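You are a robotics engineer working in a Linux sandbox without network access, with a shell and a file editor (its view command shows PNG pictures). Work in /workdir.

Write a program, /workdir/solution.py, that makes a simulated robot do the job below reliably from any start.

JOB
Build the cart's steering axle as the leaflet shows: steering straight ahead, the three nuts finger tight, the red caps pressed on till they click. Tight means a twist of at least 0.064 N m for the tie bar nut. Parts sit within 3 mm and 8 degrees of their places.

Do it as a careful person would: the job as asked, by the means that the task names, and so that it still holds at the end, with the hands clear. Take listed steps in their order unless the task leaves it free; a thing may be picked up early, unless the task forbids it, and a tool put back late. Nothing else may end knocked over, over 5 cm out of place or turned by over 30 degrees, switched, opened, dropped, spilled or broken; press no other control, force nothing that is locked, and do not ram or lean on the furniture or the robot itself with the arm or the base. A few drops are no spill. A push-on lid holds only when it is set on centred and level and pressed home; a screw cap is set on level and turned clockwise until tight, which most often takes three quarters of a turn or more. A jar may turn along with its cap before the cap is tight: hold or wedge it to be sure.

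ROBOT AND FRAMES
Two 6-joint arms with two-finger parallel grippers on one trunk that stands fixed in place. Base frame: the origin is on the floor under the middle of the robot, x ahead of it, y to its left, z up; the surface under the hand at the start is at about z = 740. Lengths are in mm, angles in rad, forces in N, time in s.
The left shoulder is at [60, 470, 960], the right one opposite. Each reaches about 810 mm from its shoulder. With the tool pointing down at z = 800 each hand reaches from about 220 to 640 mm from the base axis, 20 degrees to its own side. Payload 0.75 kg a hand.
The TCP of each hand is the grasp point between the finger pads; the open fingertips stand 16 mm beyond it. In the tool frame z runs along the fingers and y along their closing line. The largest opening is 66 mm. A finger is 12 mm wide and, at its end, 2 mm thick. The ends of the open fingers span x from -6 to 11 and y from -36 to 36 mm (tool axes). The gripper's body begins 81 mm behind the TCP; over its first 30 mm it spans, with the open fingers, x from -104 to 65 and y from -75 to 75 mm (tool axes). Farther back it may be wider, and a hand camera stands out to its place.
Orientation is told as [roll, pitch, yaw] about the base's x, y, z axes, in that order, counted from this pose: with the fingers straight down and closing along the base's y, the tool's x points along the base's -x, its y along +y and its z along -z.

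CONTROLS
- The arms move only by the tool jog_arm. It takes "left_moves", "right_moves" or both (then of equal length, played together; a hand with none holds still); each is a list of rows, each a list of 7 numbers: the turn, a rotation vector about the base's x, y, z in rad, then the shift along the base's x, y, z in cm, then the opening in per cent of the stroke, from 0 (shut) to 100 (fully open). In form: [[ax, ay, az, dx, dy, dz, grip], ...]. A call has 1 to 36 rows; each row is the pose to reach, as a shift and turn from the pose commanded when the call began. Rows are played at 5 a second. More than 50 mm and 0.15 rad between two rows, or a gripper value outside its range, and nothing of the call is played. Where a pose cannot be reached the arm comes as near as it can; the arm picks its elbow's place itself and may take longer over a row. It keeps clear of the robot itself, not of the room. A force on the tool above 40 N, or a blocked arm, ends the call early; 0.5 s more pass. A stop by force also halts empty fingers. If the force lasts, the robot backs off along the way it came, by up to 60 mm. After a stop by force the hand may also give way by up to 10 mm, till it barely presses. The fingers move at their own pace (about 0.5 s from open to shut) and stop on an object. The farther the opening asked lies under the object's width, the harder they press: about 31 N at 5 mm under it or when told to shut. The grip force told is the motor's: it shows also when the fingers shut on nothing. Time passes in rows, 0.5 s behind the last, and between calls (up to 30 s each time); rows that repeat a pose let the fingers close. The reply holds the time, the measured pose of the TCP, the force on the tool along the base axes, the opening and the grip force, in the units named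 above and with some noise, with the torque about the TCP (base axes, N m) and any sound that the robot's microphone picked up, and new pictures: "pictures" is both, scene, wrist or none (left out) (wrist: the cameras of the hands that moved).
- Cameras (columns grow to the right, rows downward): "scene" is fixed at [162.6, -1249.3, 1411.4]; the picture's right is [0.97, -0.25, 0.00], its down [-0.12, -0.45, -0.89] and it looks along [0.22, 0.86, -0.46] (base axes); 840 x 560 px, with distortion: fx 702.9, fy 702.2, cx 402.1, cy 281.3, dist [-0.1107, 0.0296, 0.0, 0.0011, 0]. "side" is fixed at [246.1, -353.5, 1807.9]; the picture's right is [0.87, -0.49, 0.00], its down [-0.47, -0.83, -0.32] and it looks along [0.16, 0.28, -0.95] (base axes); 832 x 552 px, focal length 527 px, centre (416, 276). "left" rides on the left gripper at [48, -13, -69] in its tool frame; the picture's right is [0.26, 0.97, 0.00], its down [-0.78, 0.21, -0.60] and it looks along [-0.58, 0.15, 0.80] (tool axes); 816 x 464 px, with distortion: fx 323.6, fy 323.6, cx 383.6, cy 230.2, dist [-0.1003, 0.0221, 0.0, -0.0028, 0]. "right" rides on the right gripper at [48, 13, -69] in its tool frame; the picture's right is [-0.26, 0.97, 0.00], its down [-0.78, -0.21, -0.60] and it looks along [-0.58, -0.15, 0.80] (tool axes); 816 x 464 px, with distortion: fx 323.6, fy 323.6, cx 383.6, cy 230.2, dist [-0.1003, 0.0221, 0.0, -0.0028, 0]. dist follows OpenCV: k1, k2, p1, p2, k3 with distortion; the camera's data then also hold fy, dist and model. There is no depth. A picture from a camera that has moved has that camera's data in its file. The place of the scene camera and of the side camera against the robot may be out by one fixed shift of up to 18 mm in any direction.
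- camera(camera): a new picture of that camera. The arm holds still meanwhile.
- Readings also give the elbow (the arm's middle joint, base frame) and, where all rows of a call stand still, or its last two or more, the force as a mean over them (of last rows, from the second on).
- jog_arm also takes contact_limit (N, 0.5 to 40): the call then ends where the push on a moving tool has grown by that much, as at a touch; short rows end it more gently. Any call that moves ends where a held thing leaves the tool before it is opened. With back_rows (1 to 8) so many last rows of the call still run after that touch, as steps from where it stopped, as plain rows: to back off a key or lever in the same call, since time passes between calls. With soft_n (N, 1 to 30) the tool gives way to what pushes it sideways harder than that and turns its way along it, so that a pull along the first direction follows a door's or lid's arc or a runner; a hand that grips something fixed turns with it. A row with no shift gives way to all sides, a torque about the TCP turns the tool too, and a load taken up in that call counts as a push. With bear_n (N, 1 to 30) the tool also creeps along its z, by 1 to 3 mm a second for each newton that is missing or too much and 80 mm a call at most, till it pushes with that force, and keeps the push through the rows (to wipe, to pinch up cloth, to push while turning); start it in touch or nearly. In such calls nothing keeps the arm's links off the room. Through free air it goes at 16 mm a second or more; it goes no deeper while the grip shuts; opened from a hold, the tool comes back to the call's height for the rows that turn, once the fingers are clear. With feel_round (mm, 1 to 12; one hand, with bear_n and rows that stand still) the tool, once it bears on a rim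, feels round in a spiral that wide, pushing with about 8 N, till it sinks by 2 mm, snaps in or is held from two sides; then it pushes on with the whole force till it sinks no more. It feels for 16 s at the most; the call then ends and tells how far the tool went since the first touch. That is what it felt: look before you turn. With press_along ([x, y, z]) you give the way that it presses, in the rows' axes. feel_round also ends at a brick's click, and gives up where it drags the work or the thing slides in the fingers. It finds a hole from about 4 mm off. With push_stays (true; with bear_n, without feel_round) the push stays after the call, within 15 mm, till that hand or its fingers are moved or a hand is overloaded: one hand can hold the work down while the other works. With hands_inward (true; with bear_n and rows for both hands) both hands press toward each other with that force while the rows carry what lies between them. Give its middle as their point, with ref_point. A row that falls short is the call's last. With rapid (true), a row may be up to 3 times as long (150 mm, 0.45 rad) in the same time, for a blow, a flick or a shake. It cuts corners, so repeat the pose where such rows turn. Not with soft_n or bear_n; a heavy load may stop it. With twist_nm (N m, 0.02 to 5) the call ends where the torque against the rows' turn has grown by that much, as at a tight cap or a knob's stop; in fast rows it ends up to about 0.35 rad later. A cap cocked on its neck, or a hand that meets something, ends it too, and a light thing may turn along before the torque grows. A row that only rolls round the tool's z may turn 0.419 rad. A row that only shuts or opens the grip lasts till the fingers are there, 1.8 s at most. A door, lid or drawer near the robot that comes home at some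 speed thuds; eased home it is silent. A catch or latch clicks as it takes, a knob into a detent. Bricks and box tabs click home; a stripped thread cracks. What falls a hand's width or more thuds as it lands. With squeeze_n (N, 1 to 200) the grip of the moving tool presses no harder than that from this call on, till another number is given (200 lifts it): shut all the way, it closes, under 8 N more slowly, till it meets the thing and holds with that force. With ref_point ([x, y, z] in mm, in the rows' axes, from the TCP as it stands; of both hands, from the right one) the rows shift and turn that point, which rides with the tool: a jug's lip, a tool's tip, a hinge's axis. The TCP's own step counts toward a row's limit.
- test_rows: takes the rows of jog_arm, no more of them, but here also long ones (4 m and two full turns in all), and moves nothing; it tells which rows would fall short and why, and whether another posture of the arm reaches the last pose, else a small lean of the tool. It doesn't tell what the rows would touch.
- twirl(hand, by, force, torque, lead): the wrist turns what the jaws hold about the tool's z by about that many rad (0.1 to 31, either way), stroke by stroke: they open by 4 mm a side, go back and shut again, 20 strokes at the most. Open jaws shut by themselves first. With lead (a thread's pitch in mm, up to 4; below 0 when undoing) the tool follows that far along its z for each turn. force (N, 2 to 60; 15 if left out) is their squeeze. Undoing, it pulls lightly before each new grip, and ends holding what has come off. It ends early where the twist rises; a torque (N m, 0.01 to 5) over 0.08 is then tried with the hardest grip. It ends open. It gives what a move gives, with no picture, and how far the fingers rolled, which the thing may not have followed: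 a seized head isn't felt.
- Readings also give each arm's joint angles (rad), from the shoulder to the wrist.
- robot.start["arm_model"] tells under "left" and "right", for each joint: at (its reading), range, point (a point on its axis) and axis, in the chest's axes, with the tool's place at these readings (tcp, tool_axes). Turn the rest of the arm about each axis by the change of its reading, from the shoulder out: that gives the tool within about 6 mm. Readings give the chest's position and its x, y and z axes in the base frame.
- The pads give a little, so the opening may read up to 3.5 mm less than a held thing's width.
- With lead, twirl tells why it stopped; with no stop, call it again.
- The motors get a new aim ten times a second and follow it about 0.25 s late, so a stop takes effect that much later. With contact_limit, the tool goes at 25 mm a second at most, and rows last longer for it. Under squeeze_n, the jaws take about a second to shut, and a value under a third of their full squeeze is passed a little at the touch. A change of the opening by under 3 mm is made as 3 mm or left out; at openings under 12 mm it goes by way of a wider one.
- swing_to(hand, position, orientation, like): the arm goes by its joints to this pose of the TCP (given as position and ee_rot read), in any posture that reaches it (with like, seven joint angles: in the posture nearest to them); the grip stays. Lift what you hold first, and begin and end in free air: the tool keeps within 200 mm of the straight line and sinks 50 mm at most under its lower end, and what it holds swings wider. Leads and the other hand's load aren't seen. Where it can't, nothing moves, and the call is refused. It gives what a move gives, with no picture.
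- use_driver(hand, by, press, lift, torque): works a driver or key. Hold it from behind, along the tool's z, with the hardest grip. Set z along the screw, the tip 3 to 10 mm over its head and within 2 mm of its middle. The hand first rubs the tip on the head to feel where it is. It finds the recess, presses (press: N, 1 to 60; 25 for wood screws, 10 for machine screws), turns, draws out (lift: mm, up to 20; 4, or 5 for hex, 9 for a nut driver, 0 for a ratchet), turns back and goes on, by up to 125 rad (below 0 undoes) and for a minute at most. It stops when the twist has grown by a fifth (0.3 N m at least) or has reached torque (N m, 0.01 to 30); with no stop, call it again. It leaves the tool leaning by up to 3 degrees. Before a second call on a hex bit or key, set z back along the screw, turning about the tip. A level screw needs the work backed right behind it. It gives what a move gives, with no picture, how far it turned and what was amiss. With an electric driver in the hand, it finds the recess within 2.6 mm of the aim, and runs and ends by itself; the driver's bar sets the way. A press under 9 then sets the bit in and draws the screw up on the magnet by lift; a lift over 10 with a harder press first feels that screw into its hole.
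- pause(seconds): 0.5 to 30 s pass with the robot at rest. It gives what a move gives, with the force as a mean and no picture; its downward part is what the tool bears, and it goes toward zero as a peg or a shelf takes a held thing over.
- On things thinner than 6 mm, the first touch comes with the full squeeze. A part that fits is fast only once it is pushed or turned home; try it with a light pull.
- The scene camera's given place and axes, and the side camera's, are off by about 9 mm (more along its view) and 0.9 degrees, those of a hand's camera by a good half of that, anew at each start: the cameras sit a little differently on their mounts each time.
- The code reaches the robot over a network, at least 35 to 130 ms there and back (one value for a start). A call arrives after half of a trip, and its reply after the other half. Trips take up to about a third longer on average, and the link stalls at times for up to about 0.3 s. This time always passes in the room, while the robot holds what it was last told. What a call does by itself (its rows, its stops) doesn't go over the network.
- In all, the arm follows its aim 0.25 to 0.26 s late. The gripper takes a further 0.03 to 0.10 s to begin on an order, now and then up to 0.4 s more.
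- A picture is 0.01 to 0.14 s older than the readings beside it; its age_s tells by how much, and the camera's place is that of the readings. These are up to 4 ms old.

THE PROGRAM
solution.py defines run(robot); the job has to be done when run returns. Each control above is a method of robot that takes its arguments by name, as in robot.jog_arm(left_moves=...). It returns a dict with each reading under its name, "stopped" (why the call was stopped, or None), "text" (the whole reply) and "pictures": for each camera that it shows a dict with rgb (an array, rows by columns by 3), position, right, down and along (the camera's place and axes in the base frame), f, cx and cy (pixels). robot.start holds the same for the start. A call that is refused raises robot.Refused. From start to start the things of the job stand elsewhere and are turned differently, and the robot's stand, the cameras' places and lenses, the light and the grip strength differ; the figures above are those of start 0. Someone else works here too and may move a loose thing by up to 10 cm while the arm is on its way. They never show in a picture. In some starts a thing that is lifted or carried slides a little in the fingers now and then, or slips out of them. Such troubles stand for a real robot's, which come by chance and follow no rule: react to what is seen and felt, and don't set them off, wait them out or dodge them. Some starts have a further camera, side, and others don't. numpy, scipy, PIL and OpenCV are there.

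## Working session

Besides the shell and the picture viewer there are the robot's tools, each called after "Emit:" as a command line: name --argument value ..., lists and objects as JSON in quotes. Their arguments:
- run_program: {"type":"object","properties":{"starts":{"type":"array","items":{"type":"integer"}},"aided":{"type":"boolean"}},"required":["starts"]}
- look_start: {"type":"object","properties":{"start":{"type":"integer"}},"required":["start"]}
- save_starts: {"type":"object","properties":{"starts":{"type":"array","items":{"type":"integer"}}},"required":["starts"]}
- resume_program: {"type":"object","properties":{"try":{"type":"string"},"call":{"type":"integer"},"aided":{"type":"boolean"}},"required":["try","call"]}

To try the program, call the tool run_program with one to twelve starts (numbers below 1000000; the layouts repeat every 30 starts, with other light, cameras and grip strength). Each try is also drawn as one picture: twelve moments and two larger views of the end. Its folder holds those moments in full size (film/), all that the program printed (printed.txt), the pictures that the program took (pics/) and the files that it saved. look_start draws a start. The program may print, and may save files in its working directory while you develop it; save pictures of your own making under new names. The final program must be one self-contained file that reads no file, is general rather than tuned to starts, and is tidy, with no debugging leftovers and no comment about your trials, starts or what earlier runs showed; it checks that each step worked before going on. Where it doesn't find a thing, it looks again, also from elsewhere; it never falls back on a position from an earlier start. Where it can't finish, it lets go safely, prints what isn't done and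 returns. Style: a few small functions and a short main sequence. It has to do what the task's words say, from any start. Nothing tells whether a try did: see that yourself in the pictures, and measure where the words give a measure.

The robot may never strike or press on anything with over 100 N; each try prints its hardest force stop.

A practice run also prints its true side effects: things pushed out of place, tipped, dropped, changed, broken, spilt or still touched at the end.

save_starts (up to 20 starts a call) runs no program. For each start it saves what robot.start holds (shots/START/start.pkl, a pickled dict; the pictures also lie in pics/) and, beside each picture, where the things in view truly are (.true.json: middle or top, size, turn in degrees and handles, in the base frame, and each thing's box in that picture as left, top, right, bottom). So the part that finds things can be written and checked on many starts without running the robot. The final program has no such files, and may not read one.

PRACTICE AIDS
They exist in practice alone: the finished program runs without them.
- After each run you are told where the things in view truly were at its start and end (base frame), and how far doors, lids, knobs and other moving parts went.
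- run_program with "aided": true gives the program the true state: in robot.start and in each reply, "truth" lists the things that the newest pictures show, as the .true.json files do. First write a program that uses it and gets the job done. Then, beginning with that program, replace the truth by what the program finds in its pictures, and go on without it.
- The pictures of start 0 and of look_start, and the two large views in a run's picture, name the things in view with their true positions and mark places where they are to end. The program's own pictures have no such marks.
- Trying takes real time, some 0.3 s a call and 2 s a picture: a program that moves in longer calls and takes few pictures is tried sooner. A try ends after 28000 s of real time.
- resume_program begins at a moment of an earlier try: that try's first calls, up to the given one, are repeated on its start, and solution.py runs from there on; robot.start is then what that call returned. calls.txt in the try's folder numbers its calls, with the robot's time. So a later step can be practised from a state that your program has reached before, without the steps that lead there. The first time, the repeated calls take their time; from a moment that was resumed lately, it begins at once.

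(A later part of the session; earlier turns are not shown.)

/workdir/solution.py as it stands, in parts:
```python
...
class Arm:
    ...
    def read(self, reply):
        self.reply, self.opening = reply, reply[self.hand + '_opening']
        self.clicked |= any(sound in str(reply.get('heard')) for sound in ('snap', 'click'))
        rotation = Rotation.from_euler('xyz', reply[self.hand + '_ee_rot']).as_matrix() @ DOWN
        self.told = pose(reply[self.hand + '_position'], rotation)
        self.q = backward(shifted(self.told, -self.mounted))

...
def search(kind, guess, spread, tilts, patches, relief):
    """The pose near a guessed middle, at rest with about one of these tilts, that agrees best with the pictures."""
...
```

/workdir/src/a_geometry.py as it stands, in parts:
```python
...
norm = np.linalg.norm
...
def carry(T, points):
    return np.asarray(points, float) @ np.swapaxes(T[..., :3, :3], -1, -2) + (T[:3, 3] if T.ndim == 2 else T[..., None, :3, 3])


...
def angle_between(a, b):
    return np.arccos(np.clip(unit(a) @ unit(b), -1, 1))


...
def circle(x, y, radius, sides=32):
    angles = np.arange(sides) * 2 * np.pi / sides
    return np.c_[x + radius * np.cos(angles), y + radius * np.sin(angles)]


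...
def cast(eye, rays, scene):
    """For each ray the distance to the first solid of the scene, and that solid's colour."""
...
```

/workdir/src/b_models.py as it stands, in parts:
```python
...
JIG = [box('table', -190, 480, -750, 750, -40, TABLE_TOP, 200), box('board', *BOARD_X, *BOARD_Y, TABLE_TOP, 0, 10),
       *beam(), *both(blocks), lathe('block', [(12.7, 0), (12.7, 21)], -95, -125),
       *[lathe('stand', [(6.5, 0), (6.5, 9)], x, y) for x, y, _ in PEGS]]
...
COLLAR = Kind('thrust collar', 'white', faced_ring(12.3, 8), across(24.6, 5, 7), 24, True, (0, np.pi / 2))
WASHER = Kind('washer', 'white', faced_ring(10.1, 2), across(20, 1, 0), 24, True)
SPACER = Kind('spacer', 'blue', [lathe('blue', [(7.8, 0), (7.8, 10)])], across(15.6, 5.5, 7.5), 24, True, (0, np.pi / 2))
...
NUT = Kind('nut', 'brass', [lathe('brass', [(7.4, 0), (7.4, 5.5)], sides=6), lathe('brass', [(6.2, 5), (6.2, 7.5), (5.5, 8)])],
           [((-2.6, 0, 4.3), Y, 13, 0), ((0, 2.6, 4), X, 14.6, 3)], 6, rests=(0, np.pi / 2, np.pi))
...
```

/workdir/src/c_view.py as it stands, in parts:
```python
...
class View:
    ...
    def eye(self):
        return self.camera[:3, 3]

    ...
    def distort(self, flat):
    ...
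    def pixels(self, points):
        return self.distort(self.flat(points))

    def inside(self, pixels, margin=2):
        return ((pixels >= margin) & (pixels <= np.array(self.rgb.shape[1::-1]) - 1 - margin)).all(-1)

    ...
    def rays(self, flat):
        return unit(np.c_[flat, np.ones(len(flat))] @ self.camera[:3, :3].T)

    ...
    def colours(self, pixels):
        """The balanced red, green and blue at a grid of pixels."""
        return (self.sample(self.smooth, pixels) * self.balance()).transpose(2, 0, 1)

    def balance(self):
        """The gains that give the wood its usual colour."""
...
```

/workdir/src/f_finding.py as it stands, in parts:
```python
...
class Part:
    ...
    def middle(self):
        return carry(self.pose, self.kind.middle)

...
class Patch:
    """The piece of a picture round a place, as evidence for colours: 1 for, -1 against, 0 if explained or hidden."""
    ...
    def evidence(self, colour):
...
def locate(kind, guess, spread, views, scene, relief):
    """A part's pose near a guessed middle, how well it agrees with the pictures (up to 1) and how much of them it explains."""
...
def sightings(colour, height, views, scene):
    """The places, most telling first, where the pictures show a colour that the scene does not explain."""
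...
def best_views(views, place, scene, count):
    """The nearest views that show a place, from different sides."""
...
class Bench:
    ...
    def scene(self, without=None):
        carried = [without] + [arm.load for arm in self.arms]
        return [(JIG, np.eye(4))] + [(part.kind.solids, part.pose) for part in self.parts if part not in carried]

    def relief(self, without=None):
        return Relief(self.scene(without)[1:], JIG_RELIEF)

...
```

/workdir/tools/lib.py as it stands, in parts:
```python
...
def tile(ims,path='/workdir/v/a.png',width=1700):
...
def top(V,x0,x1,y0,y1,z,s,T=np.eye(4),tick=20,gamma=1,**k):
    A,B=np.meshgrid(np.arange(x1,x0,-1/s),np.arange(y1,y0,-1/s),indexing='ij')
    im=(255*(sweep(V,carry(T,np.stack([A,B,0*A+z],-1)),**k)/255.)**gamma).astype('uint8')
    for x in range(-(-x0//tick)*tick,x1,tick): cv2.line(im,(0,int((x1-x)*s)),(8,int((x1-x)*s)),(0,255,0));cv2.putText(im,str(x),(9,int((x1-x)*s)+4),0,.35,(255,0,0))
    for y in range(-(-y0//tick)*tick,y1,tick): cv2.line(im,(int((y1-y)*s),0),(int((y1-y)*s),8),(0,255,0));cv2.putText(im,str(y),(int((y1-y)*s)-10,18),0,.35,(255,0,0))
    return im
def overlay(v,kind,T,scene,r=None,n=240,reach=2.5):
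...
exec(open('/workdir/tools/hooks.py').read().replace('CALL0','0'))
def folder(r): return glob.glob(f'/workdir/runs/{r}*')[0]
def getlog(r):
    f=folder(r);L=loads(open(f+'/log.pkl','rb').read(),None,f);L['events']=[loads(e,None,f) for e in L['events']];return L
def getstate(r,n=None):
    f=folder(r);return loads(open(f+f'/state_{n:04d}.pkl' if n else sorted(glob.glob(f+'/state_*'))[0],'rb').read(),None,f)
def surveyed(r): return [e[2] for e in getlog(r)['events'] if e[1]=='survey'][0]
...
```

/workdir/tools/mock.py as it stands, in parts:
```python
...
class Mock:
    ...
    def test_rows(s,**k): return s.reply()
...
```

View /workdir/runs/024_start4/film.png

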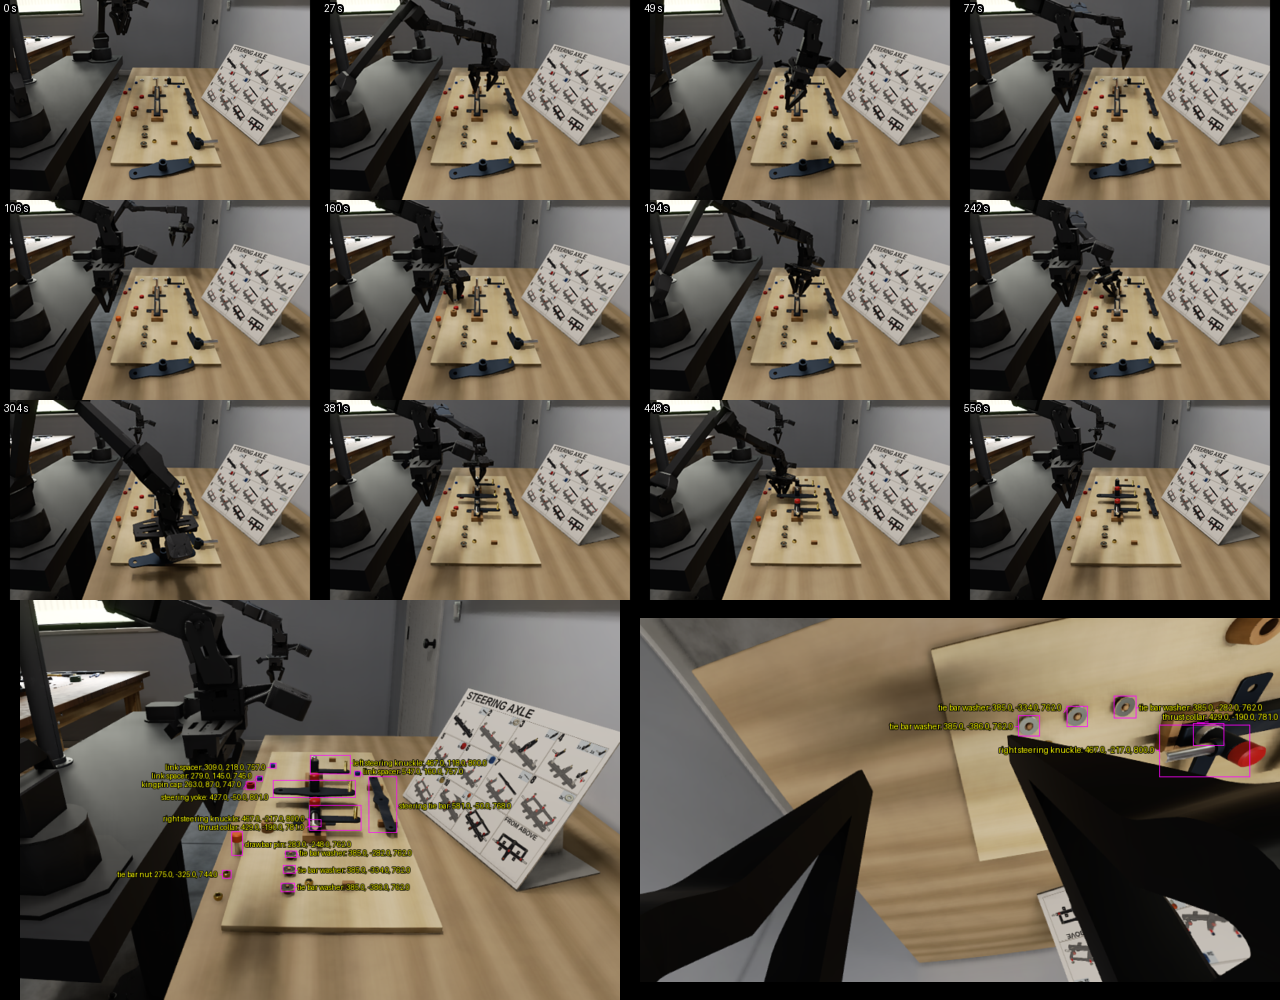

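```bash
cd /workdir && cat tools/exp.sh; cat > /tmp/x6.py <<'E'
import numpy as np, re
from scipy.spatial.transform import Rotation as R
def run(robot):
    p0=np.array(robot.start['right_position'])
    first=True
    for y in (-100,-300):
      for yaw in (0,1.57,3.1,-1.57):
        for z in (745,790,830,870,900):
            rows=[[0,0,yaw,(380-p0[0])/10,(y-p0[1])/10,(z-p0[2])/10,40]]+[[0,0,yaw,(x-p0[0])/10,(y-p0[1])/10,(z-p0[2])/10,40] for x in range(340,130,-6)]
            try: r=robot.test_rows(right_moves=rows[:36])
            except robot.Refused as e: print('refused',e); continue
            if first: print(r); first=False
            t=r['text']; m=re.search(r'row (\d+)[^;]*;[^)\n]*',t)
            print(y,yaw,z,(340-6*(int(m.group(1))-2),m.group(0)[:110]) if m else t[:200].replace('\n',' '))
E
cp /tmp/x6.py solution.py; sed 's/LIMIT_S/300/' tools/watchdog.txt >> solution.py; python3 -c "compile(open('/workdir/solution.py').read(),'s','exec')"
```

```text
#!/bin/bash
# usage: exp.sh file limit_seconds : builds solution.py with the watchdog and dry-runs it
cd /workdir; cat $1 > solution.py; sed "s/LIMIT_S/$2/" tools/watchdog.txt >> solution.py; timeout 200 python3 tools/mock.py solution.py | tail -5
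```

Emit:
run_program --starts '[0]' --aided true

```text
start 0: the program ran to its end; ended at 4 s after 40 calls; force stops 0; side effects: none; picture: runs/025_start0/film.png
truly, at the start (base frame, mm): left steering knuckle middle [553.0, 240.0, 768.0], turned 54.0 degrees; right steering knuckle middle [601.0, -301.0, 768.0], turned 23.0 degrees; steering yoke middle [551.0, -456.0, 768.0], turned 80.0 degrees; steering tie bar middle [581.0, -50.0, 768.0], turned -90.0 degrees; thrust collar middle [397.0, 170.0, 756.0], turned 20.0 degrees; link spacer middle [361.0, 127.0, 757.0], turned -2.0 degrees; tie bar washer middle [385.0, -282.0, 762.0], turned -90.0 degrees; thrust collar middle [304.0, 253.0, 756.0], turned 137.0 degrees; link spacer middle [392.0, 262.0, 757.0], turned 93.0 degrees; tie bar washer middle [385.0, -334.0, 762.0], turned -90.0 degrees; thrust collar middle [315.0, 322.0, 756.0], turned -114.0 degrees; link spacer middle [433.0, 384.0, 748.0], turned 178.0 degrees; tie bar washer middle [385.0, -386.0, 762.0], turned -90.0 degrees; drawbar pin middle [286.0, -177.0, 762.0], turned -132.0 degrees; tie bar nut middle [410.0, -542.0, 744.0], turned 70.0 degrees; kingpin cap middle [527.0, 36.0, 759.0], turned -104.0 degrees
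truly, at the end (base frame, mm): left steering knuckle middle [553.0, 240.0, 768.0], turned 54.0 degrees; right steering knuckle middle [601.0, -301.0, 768.0], turned 23.0 degrees; steering yoke middle [551.0, -456.0, 768.0], turned 80.0 degrees; steering tie bar middle [581.0, -50.0, 768.0], turned -90.0 degrees; thrust collar middle [397.0, 170.0, 756.0], turned 20.0 degrees; link spacer middle [361.0, 127.0, 757.0], turned -2.0 degrees; tie bar washer middle [385.0, -282.0, 762.0], turned -90.0 degrees; thrust collar middle [304.0, 253.0, 756.0], turned 137.0 degrees; link spacer middle [392.0, 262.0, 757.0], turned 93.0 degrees; tie bar washer middle [385.0, -334.0, 762.0], turned -90.0 degrees; thrust collar middle [315.0, 322.0, 756.0], turned -114.0 degrees; link spacer middle [433.0, 384.0, 748.0], turned 178.0 degrees; tie bar washer middle [385.0, -386.0, 762.0], turned -90.0 degrees; drawbar pin middle [286.0, -177.0, 762.0], turned -132.0 degrees; tie bar nut middle [410.0, -542.0, 744.0], turned 70.0 degrees; kingpin cap middle [527.0, 36.0, 759.0], turned -104.0 degrees
et the robot's body; short by 8.0 mm and 0.0 rad; ")
-100 3.1 870 every row is in reach
-100 3.1 900 every row is in reach
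-100 -1.57 745 (250, 'row 17, 18, 19, 20, 21, 22, 23, 24, 25, 26, 27, 28, 29, 30, 31, 32, 33, 34, 35, 36 (row 17: the arm would meet')
-100 -1.57 790 (226, "row 21, 22, 23, 24, 25, 26, 27, 28, 29, 30, 31, 32, 33, 34, 35, 36 (row 21: the arm would meet the robot's bod")
-100 -1.57 830 (214, "row 23, 24, 25, 26, 27, 28, 29, 30, 31, 32, 33, 34, 35, 36 (row 23: the arm would meet the robot's body; short")
-100 -1.57 870 every row is in reach
-100 -1.57 900 every row is in reach
-300 0 745 (238, 'row 19, 20, 21, 22, 23, 24, 25, 26, 27, 28, 29, 30, 31, 32, 33, 34, 35, 36 (row 19: the arm would meet the rob')
-300 0 790 (190, "row 27, 28, 29, 30, 31, 32, 33, 34, 35, 36 (row 27: the arm would meet the robot's body; short by 8.0 mm and 0")
-300 0 830 (184, "row 28, 29, 30, 31, 32, 33, 34, 35, 36 (row 28: the arm would meet the robot's body; short by 5.0 mm and 0.0 r")
-300 0 870 every row is in reach
-300 0 900 every row is in reach
-300 1.57 745 (250, 'row 17, 18, 19, 20, 21, 22, 23, 24, 25, 26, 27, 28, 29, 30, 31, 32, 33, 34, 35, 36 (row 17: the arm would meet')
-300 1.57 790 (226, "row 21, 22, 23, 24, 25, 26, 27, 28, 29, 30, 31, 32, 33, 34, 35, 36 (row 21: the arm would meet the robot's bod")
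-300 1.57 830 (214, "row 23, 24, 25, 26, 27, 28, 29, 30, 31, 32, 33, 34, 35, 36 (row 23: the arm would meet the robot's body; short")
-300 1.57 870 every row is in reach
-300 1.57 900 every row is in reach
-300 3.1 745 (202, "row 25, 26, 27, 28, 29, 30, 31, 32, 33, 34, 35, 36 (row 25: the arm would meet the robot's body; short by 5.0 ")
-300 3.1 790 (196, "row 26, 27, 28, 29, 30, 31, 32, 33, 34, 35, 36 (row 26: the arm would meet the robot's body; short by 6.0 mm a")
-300 3.1 830 (178, "row 29, 30, 31, 32, 33, 34, 35, 36 (row 29: the arm would meet the robot's body; short by 8.0 mm and 0.0 rad; ")
-300 3.1 870 every row is in reach
-300 3.1 900 every row is in reach
-300 -1.57 745 (250, 'row 17, 18, 19, 20, 21, 22, 23, 24, 25, 26, 27, 28, 29, 30, 31, 32, 33, 34, 35, 36 (row 17: the arm would meet')
-300 -1.57 790 (226, "row 21, 22, 23, 24, 25, 26, 27, 28, 29, 30, 31, 32, 33, 34, 35, 36 (row 21: the arm would meet the robot's bod")
-300 -1.57 830 (214, "row 23, 24, 25, 26, 27, 28, 29, 30, 31, 32, 33, 34, 35, 36 (row 23: the arm would meet the robot's body; short")
-300 -1.57 870 every row is in reach
-300 -1.57 900 every row is in reach
real s 7 cpu s 1
```

```bash
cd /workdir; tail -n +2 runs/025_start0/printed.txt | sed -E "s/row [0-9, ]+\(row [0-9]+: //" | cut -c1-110
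```

```text
-100 0 745 (238, 'the arm would meet the rob')
-100 0 790 (190, "the arm would meet the robot's body; short by 7.0 mm and 0")
-100 0 830 (184, "the arm would meet the robot's body; short by 6.0 mm and 0.0 r")
-100 0 870 every row is in reach
-100 0 900 every row is in reach
-100 1.57 745 (250, 'the arm would meet')
-100 1.57 790 (226, "the arm would meet the robot's bod")
-100 1.57 830 (214, "the arm would meet the robot's body; short")
-100 1.57 870 every row is in reach
-100 1.57 900 every row is in reach
-100 3.1 745 (202, "the arm would meet the robot's body; short by 5.0 ")
-100 3.1 790 (196, "the arm would meet the robot's body; short by 6.0 mm a")
-100 3.1 830 (178, "the arm would meet the robot's body; short by 8.0 mm and 0.0 rad; ")
-100 3.1 870 every row is in reach
-100 3.1 900 every row is in reach
-100 -1.57 745 (250, 'the arm would meet')
-100 -1.57 790 (226, "the arm would meet the robot's bod")
-100 -1.57 830 (214, "the arm would meet the robot's body; short")
-100 -1.57 870 every row is in reach
-100 -1.57 900 every row is in reach
-300 0 745 (238, 'the arm would meet the rob')
-300 0 790 (190, "the arm would meet the robot's body; short by 8.0 mm and 0")
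-300 0 830 (184, "the arm would meet the robot's body; short by 5.0 mm and 0.0 r")
-300 0 870 every row is in reach
-300 0 900 every row is in reach
-300 1.57 745 (250, 'the arm would meet')
-300 1.57 790 (226, "the arm would meet the robot's bod")
-300 1.57 830 (214, "the arm would meet the robot's body; short")
-300 1.57 870 every row is in reach
-300 1.57 900 every row is in reach
-300 3.1 745 (202, "the arm would meet the robot's body; short by 5.0 ")
-300 3.1 790 (196, "the arm would meet the robot's body; short by 6.0 mm a")
-300 3.1 830 (178, "the arm would meet the robot's body; short by 8.0 mm and 0.0 rad; ")
-300 3.1 870 every row is in reach
-300 3.1 900 every row is in reach
-300 -1.57 745 (250, 'the arm would meet')
-300 -1.57 790 (226, "the arm would meet the robot's bod")
-300 -1.57 830 (214, "the arm would meet the robot's body; short")
-300 -1.57 870 every row is in reach
-300 -1.57 900 every row is in reach
real s 7 cpu s 1
```

```bash
cd /workdir && python3 - <<'E'
import cv2,numpy as np
I=[]
for s in range(30):
    im=cv2.resize(cv2.imread(f'shots/{s}/pics/000_scene.png')[60:,150:],(276,200),interpolation=cv2.INTER_AREA);cv2.putText(im,str(s),(2,14),0,.5,(255,255,255));I.append(im)
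cv2.imwrite('v/a.png',np.vstack([np.hstack(I[i:i+6]) for i in range(0,30,6)]))
E
```

```text
(no output)
```

View /workdir/v/a.png

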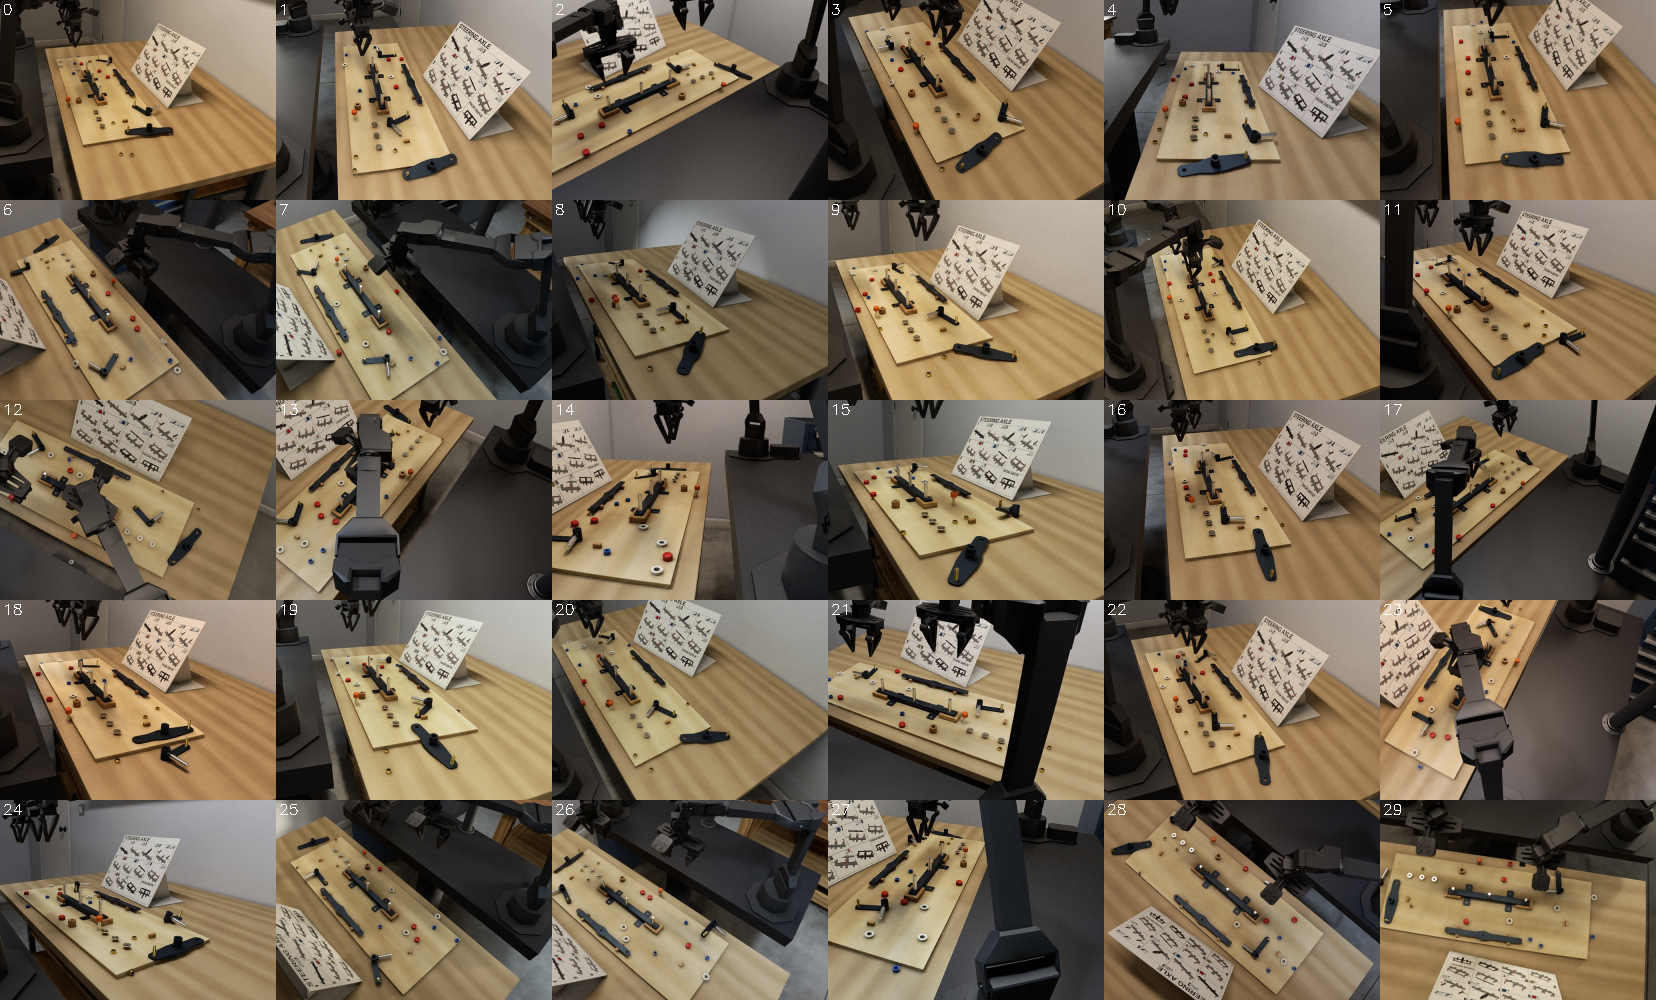

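```bash
cd /workdir && cat > /tmp/k3.py <<'E'
exec(open('/workdir/tools/lib.py').read())
ims=[]
for r,lo,hi in (('024_start11',86,92),('024_start13',139,139)):
  for e in getlog(r)['events']:
    if e[1]=='examine' and lo<=e[0]<=hi:
        for v in e[4]:
            v.gain=None
            flat = np.mgrid[-1.2:1.3:0.06, -0.7:0.7:0.05].reshape(2, -1).T
            flat = flat[v.inside(v.distort(flat))]
            met = cast(v.eye, v.rays(flat), [(JIG[:2], np.eye(4))] + v.fingers)[1]
            out=[]
            for w in ('board','table'):
                u,vv=v.distort(flat[met==w]).astype(int).T
                out.append((w,len(u),np.median(v.rgb[vv,u],0)))
            print(r,e[0],v.balance(),out)
            ims.append(cv2.resize(v.rgb[::-1,::-1,::-1],None,fx=.68,fy=.68))
tile(ims)
E
python3 /tmp/k3.py
```

```text
024_start11 88 [1.09 1.04 0.89] [('board', 415, array([172., 145., 106.])), ('table', 295, array([109.,  95.,  78.]))]
024_start11 88 [1.14 1.11 0.96] [('board', 231, array([173., 146., 105.])), ('table', 470, array([152., 127., 102.]))]
024_start11 92 [1.08 1.02 0.86] [('board', 422, array([173. , 147.5, 107. ])), ('table', 258, array([107.5,  90.5,  69. ]))]
024_start11 92 [1.17 1.11 0.95] [('board', 226, array([163., 137.,  98.])), ('table', 476, array([132. , 108. ,  83.5]))]
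024_start13 139 [1.08 1.01 0.83] [('board', 535, array([167., 152., 117.])), ('table', 71, array([163., 141., 109.]))]
024_start13 139 [1.07 0.97 0.76] [('board', 556, array([175., 160., 124.])), ('table', 225, array([152., 136., 109.]))]
```

View /workdir/v/a.png

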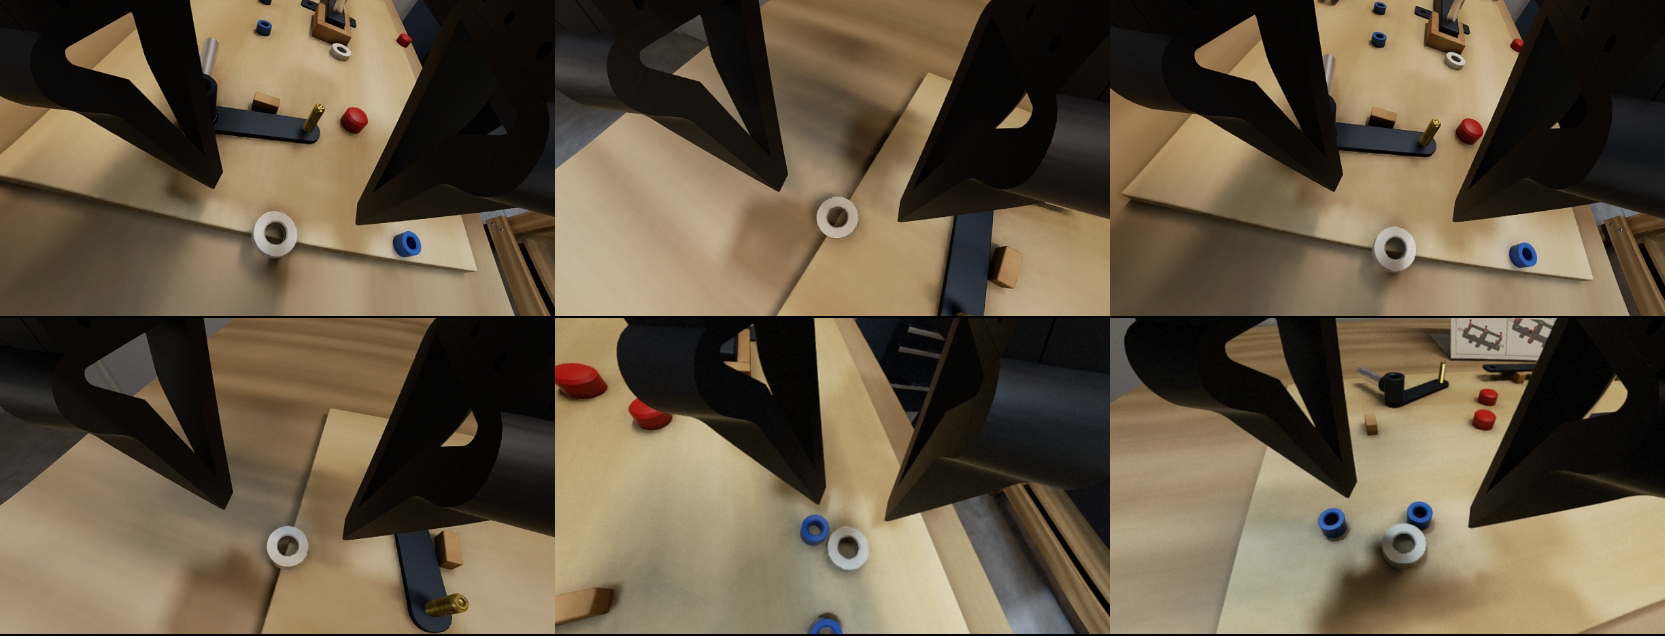

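```bash
cd /workdir && sed -i "s|def folder(r): return glob.glob(f'/workdir/runs/{r}\*')\[0\]|def folder(r): return sorted(glob.glob(f'/workdir/runs/{r}*'))[0]|" tools/lib.py && cat > /tmp/k4.py <<'E'
exec(open('/workdir/tools/lib.py').read())
ims=[]
for s in (7,13,24):
    r=f'024_start{s}';V=surveyed(r);b=getstate(r)
    sc=1.0;im=top(V,-200,260,-620,520,3,sc,tick=100,n=5)
    for p in b.parts: cv2.circle(im,(int((520-p.middle[1])*sc),int((260-p.middle[0])*sc)),16,(0,255,0))
    ims.append(im)
tile(ims,width=1200)
E
python3 /tmp/k4.py
```

```text
(no output)
```

View /workdir/v/a.png

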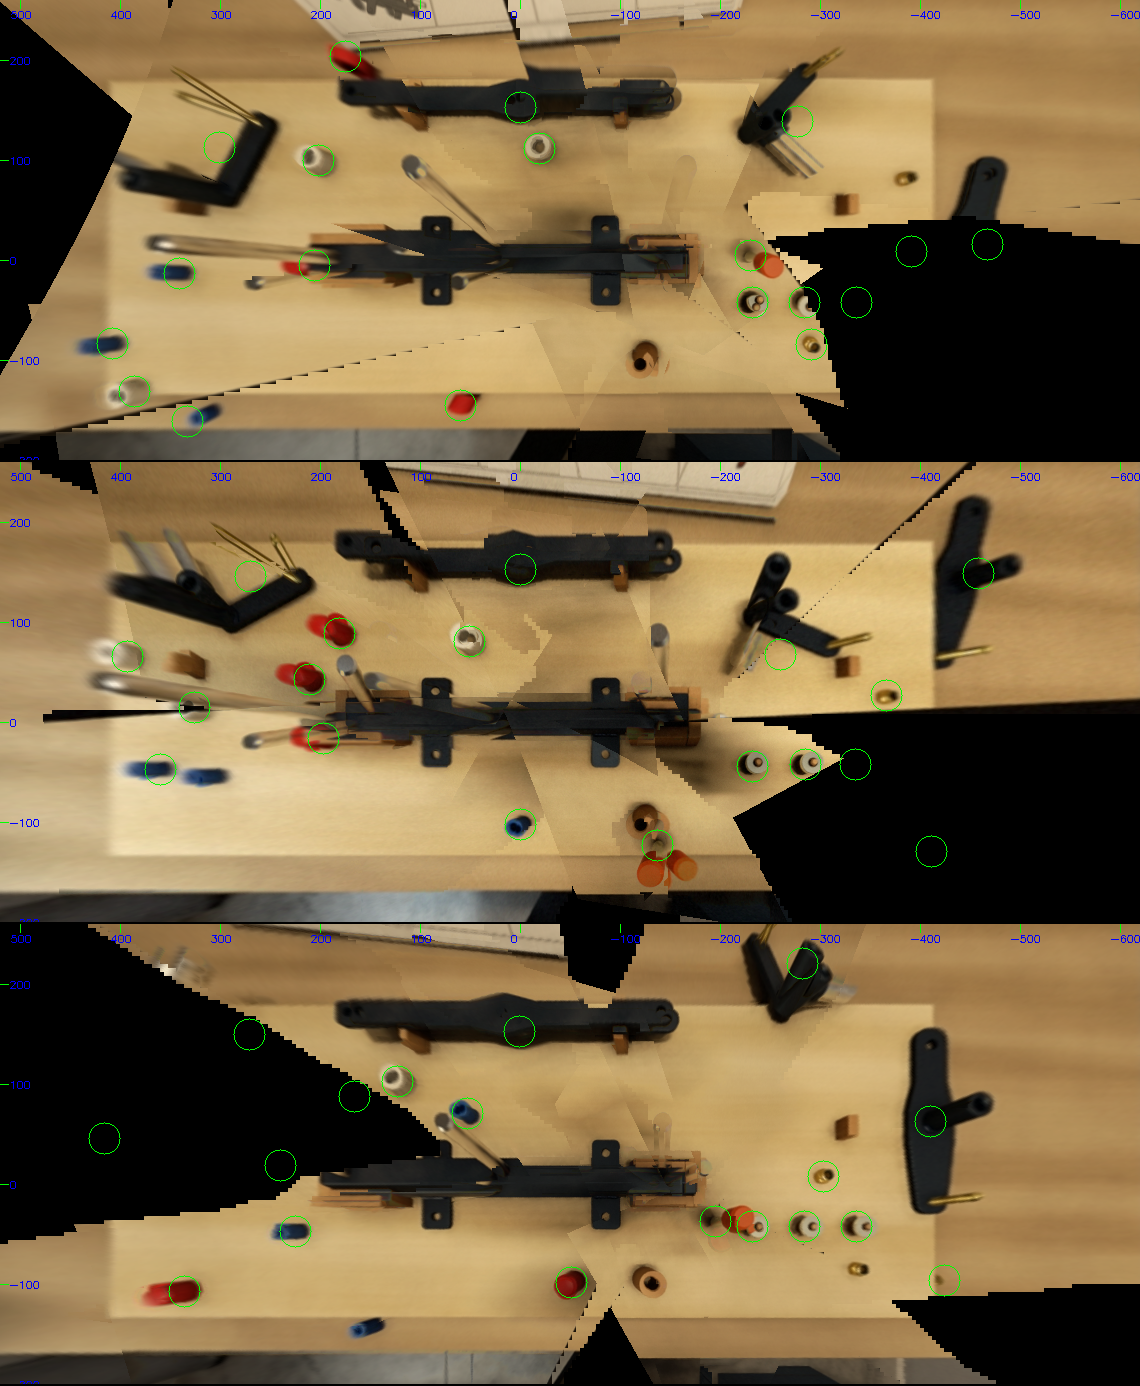

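```bash
cd /workdir && cat > /tmp/k5.py <<'E'
exec(open('/workdir/tools/lib.py').read())
ims=[]
for s,kind,place in ((7,NUT,(83,-385,4)),(13,SPACER,(-54,306,5)),(24,SPACER,(-150,173,-7)),(24,NUT,(-85,-337,4)),(23,SPACER,(2,439,-7)),(11,COLLAR,(32,419,4))):
    r=f'024_start{s}';V=surveyed(r);b=getstate(r);place=np.array(place,float)
    sc=b.scene();S=sightings(kind.colour,5,V,sc);print(s,kind.name,len(S),S[:9,:2].round().tolist())
    near=S[norm(S-place,axis=1).argmin()] if len(S) else place
    if norm(near-place)<25: place=near
    vs=best_views(V,place,sc,3);T,score,m=locate(kind,place,12,vs,sc,b.relief());print('   at',place,len(vs),[round(norm(v.eye-place)) for v in vs],carry(T,kind.middle),score,np.degrees(angle_between(T[:3,2],Z)))
    for v in vs:
        im=overlay(v,kind,T,sc,r=kind.radius*2.5,n=180);cv2.putText(im,f'{s}',(2,12),0,.4,(255,255,255));ims.append(im)
        P=Patch(v,carry(T,kind.middle),kind.radius*2.5,sc);x=P.channels.transpose(1,2,0).clip(0,255).astype('uint8')[...,::-1]
        y=np.repeat(((P.evidence(kind.colour)+1)*127).astype('uint8')[...,None],3,2);ims.append(cv2.resize(np.vstack([x,y]),(len(im)//2,len(im))))
tile(ims)
E
python3 /tmp/k5.py
```

```text
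7 nut 15 [[84.0, -386.0], [144.0, -74.0], [144.0, 46.0], [144.0, 118.0], [54.0, 328.0], [234.0, 4.0], [-138.0, 166.0], [204.0, 184.0], [378.0, 376.0]]
   at [  84.25 -385.75    5.  ] 3 [271, 291, 279] [  81.95 -386.48    3.84] -0.059068542537716186 4.00455336570039e-06
13 spacer 1 [[-54.0, 304.0]]
   at [-53.75 304.25   5.  ] 3 [252, 288, 370] [-54.13 306.09   5.02] 0.2808199778200188 4.829673078902934e-06
24 spacer 1 [[-150.0, 172.0]]
   at [-149.75  172.25   -7.  ] 3 [252, 268, 321] [-150.1   172.79   -7.29] 0.2321015014258263 5.4668187275950014e-06
24 nut 23 [[-84.0, -338.0], [144.0, -80.0], [174.0, 418.0], [198.0, -242.0], [426.0, 310.0], [-36.0, -188.0], [0.0, 418.0], [-138.0, 136.0], [132.0, 418.0]]
   at [ -83.75 -337.75    5.  ] 3 [258, 282, 306] [ -84.87 -337.61    3.91] 0.12394923911952381 1.7075472925031877e-06
23 spacer 1 [[0.0, 442.0]]
   at [  0.25 442.25  -7.  ] 3 [281, 331, 301] [  2.28 438.75  -4.36] 0.24442608377335034 89.99999675496319
11 thrust collar 19 [[36.0, 430.0], [276.0, -158.0], [276.0, -98.0], [-180.0, 160.0], [276.0, -56.0], [-186.0, 412.0], [-180.0, -356.0], [-186.0, -248.0], [-180.0, 274.0]]
   at [ 36.25 430.25  -7.  ] 3 [287, 298, 299] [ 31.61 420.19   3.99] -0.36955476741849536 4.094554566467037e-06
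```

View /workdir/v/a.png

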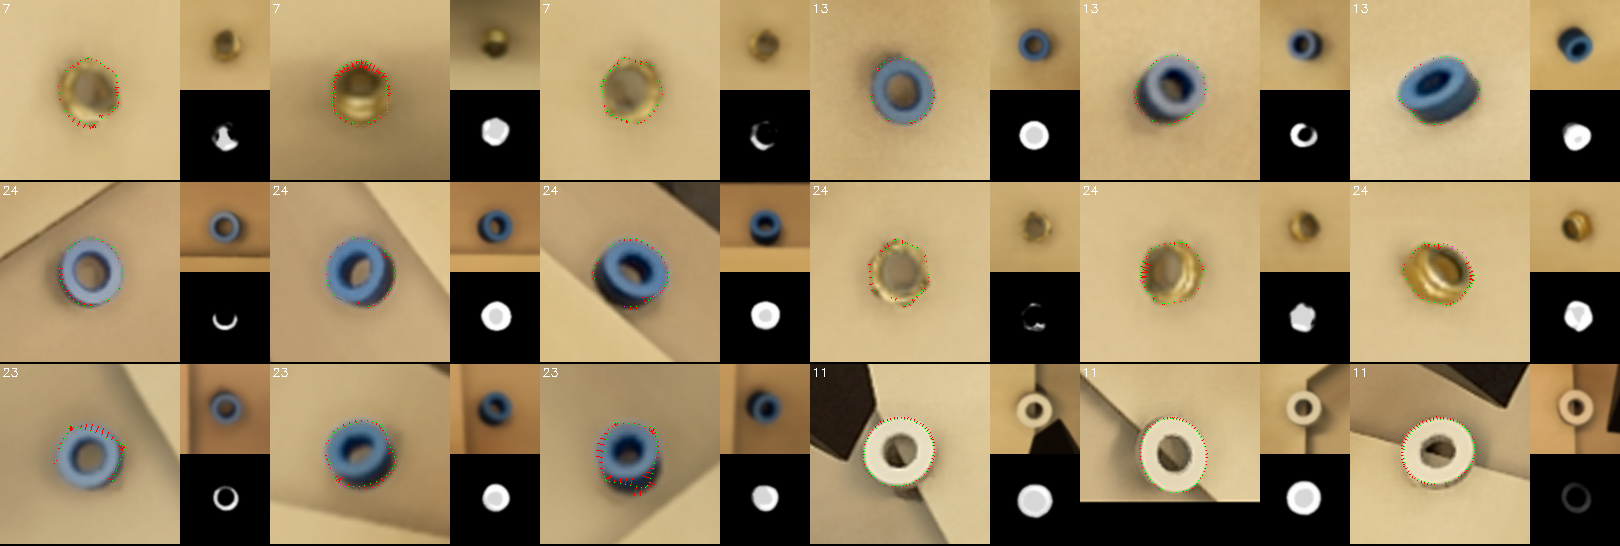

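```bash
cd /workdir && cat > /tmp/k6.py <<'E'
exec(open('/workdir/tools/lib.py').read())
rows={}
for s in (0,4,7,11,13,15,23,24):
  for e in getlog(f'024_start{s}')['events']:
    if e[1]=='examine' and e[2] in (COLLAR,WASHER,SPACER):
        _,tag,kind,T,views,parts,i=e
        if abs(T[2,2])<.95: continue
        scene=[(JIG,np.eye(4))]+[(p.kind.solids,p.pose) for j,p in enumerate(parts) if j!=i]
        for v in views:
            mid=carry(T,kind.middle);P=Patch(v,mid,kind.radius+12,scene)
            grid=(np.mgrid[:101,:101].reshape(2,-1).T-50)/P.scale;pts=mid+grid@P.axes[:2]
            ch=v.colours(v.pixels(pts).reshape(101,-1,2));w=ch[2]/np.maximum(ch[0],1)
            far=norm(grid,axis=1).reshape(101,-1)>kind.radius+3
            bg=np.isin(P.met,['board','table'])&P.inside&far&(ch[0]>50)
            if bg.sum()<500: continue
            R={COLLAR:9.5,WASHER:7.3,SPACER:6.2}[kind]
            ring=carry(T,np.c_[circle(0,0,R),np.full(32,kind.height)]);c=v.colours(v.pixels(ring[None]))[:,0];wr=c[2]/np.maximum(c[0],1)
            m=np.median(w[bg]);rows.setdefault(kind.name,[]).append([s,e[0],m,np.percentile(w[bg],97),np.percentile(wr,15),np.median(wr),np.median(c[0]),np.median(c[1]),np.median(c[2])])
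for k,r in rows.items():
    r=np.array(r);print(k,len(r))
    for name,x in (('bg',r[:,2]),('bg97',r[:,3]),('bg97/bg',r[:,3]/r[:,2]),('ring15',r[:,4]),('ring50',r[:,5]),('ring15/bg',r[:,4]/r[:,2]),('ring50/bg',r[:,5]/r[:,2]),('ring15-bg',r[:,4]-r[:,2]),('r',r[:,6]),('b-g',r[:,8]-r[:,7])): print('  ',name.ljust(10),np.percentile(x,[0,3,10,50,90,97,100]))
    print(r[np.argsort(r[:,4]/r[:,2])[:6]])
E
python3 /tmp/k6.py
```

```text
thrust collar 89
   bg         [0.44 0.45 0.47 0.51 0.54 0.58 0.59]
   bg97       [0.48 0.5  0.53 0.56 1.54 1.88 1.98]
   bg97/bg    [1.05 1.06 1.07 1.12 2.64 3.57 3.71]
   ring15     [0.52 0.57 0.61 0.68 0.73 0.75 0.76]
   ring50     [0.53 0.62 0.66 0.72 0.76 0.77 0.8 ]
   ring15/bg  [1.   1.08 1.14 1.37 1.47 1.5  1.55]
   ring50/bg  [1.02 1.23 1.29 1.4  1.51 1.56 1.59]
   ring15-bg  [-0.    0.04  0.08  0.18  0.23  0.25  0.27]
   r          [ 93.42 106.82 118.52 177.54 210.93 215.11 224.08]
   b-g        [-46.54 -44.68 -42.05 -34.87 -24.49 -22.62 -16.34]
[[ 11.    45.     0.53   0.57   0.52   0.53 106.25  88.94  57.32]
 [ 11.    45.     0.54   0.6    0.56   0.57 146.96 126.82  84.16]
 [ 13.   143.     0.52   1.89   0.56   0.65 152.25 133.68  96.4 ]
 [ 13.   159.     0.53   1.98   0.58   0.72 183.08 169.4  131.14]
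 [ 13.   155.     0.53   1.84   0.57   0.71 181.   167.09 127.89]
 [ 13.   139.     0.53   1.23   0.57   0.73 177.54 166.07 131.2 ]]
spacer 41
   bg         [0.43 0.45 0.47 0.51 0.54 0.55 0.59]
   bg97       [0.47 0.49 0.51 0.55 0.6  0.61 0.62]
   bg97/bg    [1.04 1.05 1.05 1.08 1.14 1.18 1.22]
   ring15     [1.23 1.39 1.64 2.4  3.55 4.1  4.42]
   ring50     [1.24 1.53 1.85 2.71 4.44 4.74 4.95]
   ring15/bg  [2.31 2.64 3.26 4.67 7.01 8.21 8.43]
   ring50/bg  [2.34 2.93 3.6  5.31 9.09 9.4  9.91]
   ring15-bg  [0.7  0.86 1.13 1.87 3.1  3.6  3.89]
   r          [  8.19   9.87  14.2   33.13  60.99  84.41 120.39]
   b-g        [20.72 22.18 24.39 32.88 42.32 45.1  47.12]
[[  0.   449.     0.53   0.56   1.23   1.24 120.39 128.55 149.27]
 [ 23.   404.     0.52   0.6    1.35   1.47  89.55 103.93 126.96]
 [ 15.   273.     0.54   0.57   1.57   1.85  63.84  84.   114.46]
 [ 15.   324.     0.51   0.57   1.56   1.76  57.14  71.78 100.03]
 [  0.   348.     0.5    0.61   1.64   1.82  60.82  77.58 108.93]
 [ 23.   416.     0.51   0.61   1.73   1.85  63.36  83.44 116.55]]
washer 35
   bg         [0.43 0.45 0.47 0.5  0.52 0.53 0.53]
   bg97       [0.48 0.49 0.51 0.54 0.57 0.58 0.59]
   bg97/bg    [1.05 1.06 1.07 1.09 1.11 1.13 1.15]
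   ring15     [0.54 0.57 0.58 0.73 0.78 0.94 0.99]
   ring50     [0.58 0.6  0.61 0.74 0.8  0.96 1.06]
   ring15/bg  [1.16 1.17 1.2  1.46 1.53 1.93 2.02]
   ring50/bg  [1.24 1.25 1.26 1.51 1.59 1.96 2.15]
   ring15-bg  [0.08 0.08 0.1  0.23 0.26 0.45 0.5 ]
   r          [ 23.03  38.75  39.77 142.14 231.31 237.27 275.15]
   b-g        [-42.03 -39.67 -37.99 -25.65 -11.86  -7.36  -6.17]
[[ 15.   524.     0.49   0.54   0.57   0.64  23.03  21.8   14.52]
 [ 23.   766.     0.46   0.53   0.54   0.58  42.77  38.12  24.88]
 [ 15.   528.     0.5    0.54   0.59   0.7   64.42  61.36  44.91]
 [ 23.   790.     0.49   0.53   0.58   0.6   39.55  36.25  23.88]
 [ 23.   774.     0.49   0.53   0.59   0.61  38.74  35.62  23.5 ]
 [ 23.   770.     0.48   0.54   0.58   0.62  42.55  39.02  26.74]]
```

```bash
cd /workdir && sed -n '/522 1009s\] MARK washer/,/612 1170s\] MARK nut/p' runs/024_start0/printed.txt | cut -c1-150 | grep -v "steer\|at grasp"; python3 - <<'E'
exec(open('/workdir/tools/lib.py').read())
for s in (0,15):
  last={}
  for n,name,k,o in getlog(f'024_start{s}')['calls']:
    for t in o.get('truth',[]):
        if 'washer' in t['name'] or 'pin' == t['name'][-3:]:
            key=(t['name'],tuple((np.array(t['centre'])/25).round()),t['tilt']>45)
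            if key not in last and (t['centre'][2]<760 or 'pin' in t['name']): print(s,n,t['name'],t['centre'],t['tilt'])
            last[key]=n
E
```

```text
[522 1009s] MARK washer
[524 1016s] examine washer 0.87 [ -43.52 -285.7     5.9 ] moved [-0.58 -1.35 -2.15] tilt 26
[524 1016s] plan right 1.0 True [  38.5  -210.13   54.7 ] tilt 11
[529 1024s] gripped [-0.24 -1.05 -0.98 -0.13 -0.04 -0.28] 18.6 of 20.0
[530 1026s] in hand 0.22 18.6 [-1.02  0.04 -0.02] [ 0.03  0.09 -0.03]
[532 1030s] in hand 0.34 18.6 [-0.09  0.02  0.03] [ 0.01  0.04 -0.02]
[532 1030s] track right knuckle 0.51 [0.23 0.47 0.17] -60.6
[536 1034s] lined up [0. 0.] [ 0.43  0.52 15.59  0.02  0.35 -0.47]
[537 1035s] threading [-1.95  0.32  6.41 -0.21  0.27  0.09] rise 12.3 [0.7, -0.4, 1.5]
[540 1040s] track right knuckle 0.38 [0.32 0.8  0.15] -61.7
[540 1040s] seat washer 0.64 0.0 [0. 0. 0.]
[540 1040s] MARK washer
[542 1047s] examine washer 0.87 [ -41.53 -334.74    5.75] moved [ 1.75  1.99 -3.99] tilt 23
[542 1047s] plan right 0.9 True [ 39.3  -69.68  54.7 ] tilt 8
[546 1052s] gripped [ 0.75  0.61  0.85 -0.32 -0.47 -0.12] 18.6 of 20.0
[547 1054s] in hand 0.2 18.6 [-1.04  0.07  0.03] [-0.01  0.03  0.02]
[549 1060s] in hand 0.0 18.6 [-0.  0.  0.] [ 0. -0.  0.]
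[549 1060s] track yoke 0.41 [0.22 0.31 0.45] -61.4
[553 1064s] lined up [0. 0.] [ 0.11 -0.87 15.32 -0.48 -0.12 -0.13]
[554 1065s] threading [ 0.5   0.25  8.98  0.01  0.09 -0.06] rise 12.3 [0.7, 0.1, 1.9]
[556 1068s] in hand 0.0 18.6 [0. 0. 0.] [-0. -0.  0.]
[556 1068s] track yoke 0.42 [ 0.37  0.62 -0.22] -61.1
[559 1071s] lined up [-1.25 -0.5 ] [-1.27 -1.19 14.41  0.52  0.53 -0.19]
[560 1072s] threading [-1.57 -1.    4.59 -0.22  0.04  0.06] rise 12.3 [-1.3, -1.0, 1.9]
[563 1077s] track yoke 0.44 [0.23 0.52 0.15] -61.3
[563 1077s] seat washer -0.21 0.0 [0. 0. 0.]
[564 1082s] track yoke 0.59 [0.6  0.42 0.39] -61.3
[564 1082s] seat washer 0.9 0.0 [0. 0. 0.]
[565 1084s] track yoke 0.51 [0.55 0.5  0.6 ] -61.5
[570 1092s] gripped [-0.02 -0.92 -1.47  0.13 -0.1   0.23] 32.8 of 32.0
[571 1094s] track yoke 0.63 [-0.03  0.22  0.46] -44.2
[572 1095s] track yoke 0.68 [-0.07  0.02  0.68] -26.3
[573 1097s] track yoke 0.62 [0.11 0.17 0.94] -9.7
[574 1098s] track yoke 0.6 [0.19 0.21 1.05] 6.6
[575 1100s] track yoke 0.53 [-0.05  0.38  0.64] 23.0
[576 1102s] track yoke 0.57 [ 0.58  0.32 -0.27] 39.8
[577 1103s] track yoke 0.5 [ 0.71  0.48 -0.13] 48.8
[580 1108s] MARK washer
[582 1118s] examine washer 0.52 [ -44.16 -232.96    6.07] moved [-0.77 -0.63 -2.63] tilt 25
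[582 1118s] plan right 4.0 False [-100.    40.     3.9] tilt 11
[587 1127s] gripped [-0.86 -0.03 -1.72  0.22 -0.06  0.3 ] 18.9 of 20.0
[588 1128s] in hand 0.39 18.9 [-1.15  0.01  0.02] [ 0.   -0.02  0.01]
[591 1133s] set down [ 2.68  1.61  3.19  0.28 -0.31 -0.21]
[594 1138s] examine washer 0.79 [-95.95  42.33   0.92] moved [ 1.3   0.59 -3.28] tilt 0
[594 1138s] MARK washer
[597 1149s] examine washer 0.89 [-95.36  42.59   1.  ] moved [0.59 0.26 0.07] tilt 0
[597 1149s] plan left 0.6 True [ 53.72 199.28  54.7 ] tilt 0
[604 1158s] gripped [-1.36 -1.7   0.59 -0.14 -0.01 -0.15] 19.1 of 20.0
[605 1159s] in hand 0.73 19.1 [-0.29  0.25 -0.44] [-0.03 -0.3   0.05]
[607 1163s] in hand 0.9 18.6 [ 0.57 -0.01 -0.  ] [ 0.03 -0.03 -0.  ]
[607 1163s] track left knuckle 0.46 [ 0.71 -0.31 -0.04] 48.0
[608 1165s] lined up [0. 0.] [-0.01  0.28 14.35  0.29  0.16 -0.22]
[609 1166s] threading [ 0.68  0.18  5.7   0.1   0.21 -0.11] rise 12.3 [0.4, -1.0, 1.3]
[612 1170s] track left knuckle 0.5 [0.7  0.18 0.2 ] 47.9
[612 1170s] seat washer 0.85 0.5 [ 0.05 -0.01  1.56]
[612 1170s] MARK nut
0 1 drawbar pin [286.0, -177.0, 762.0] 0
0 591 tie bar washer [331.0, -9.0, 759.0] 25
15 1 drawbar pin [503.0, -284.0, 774.0] 0
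15 398 drawbar pin [492.0, -304.0, 760.0] 79
```

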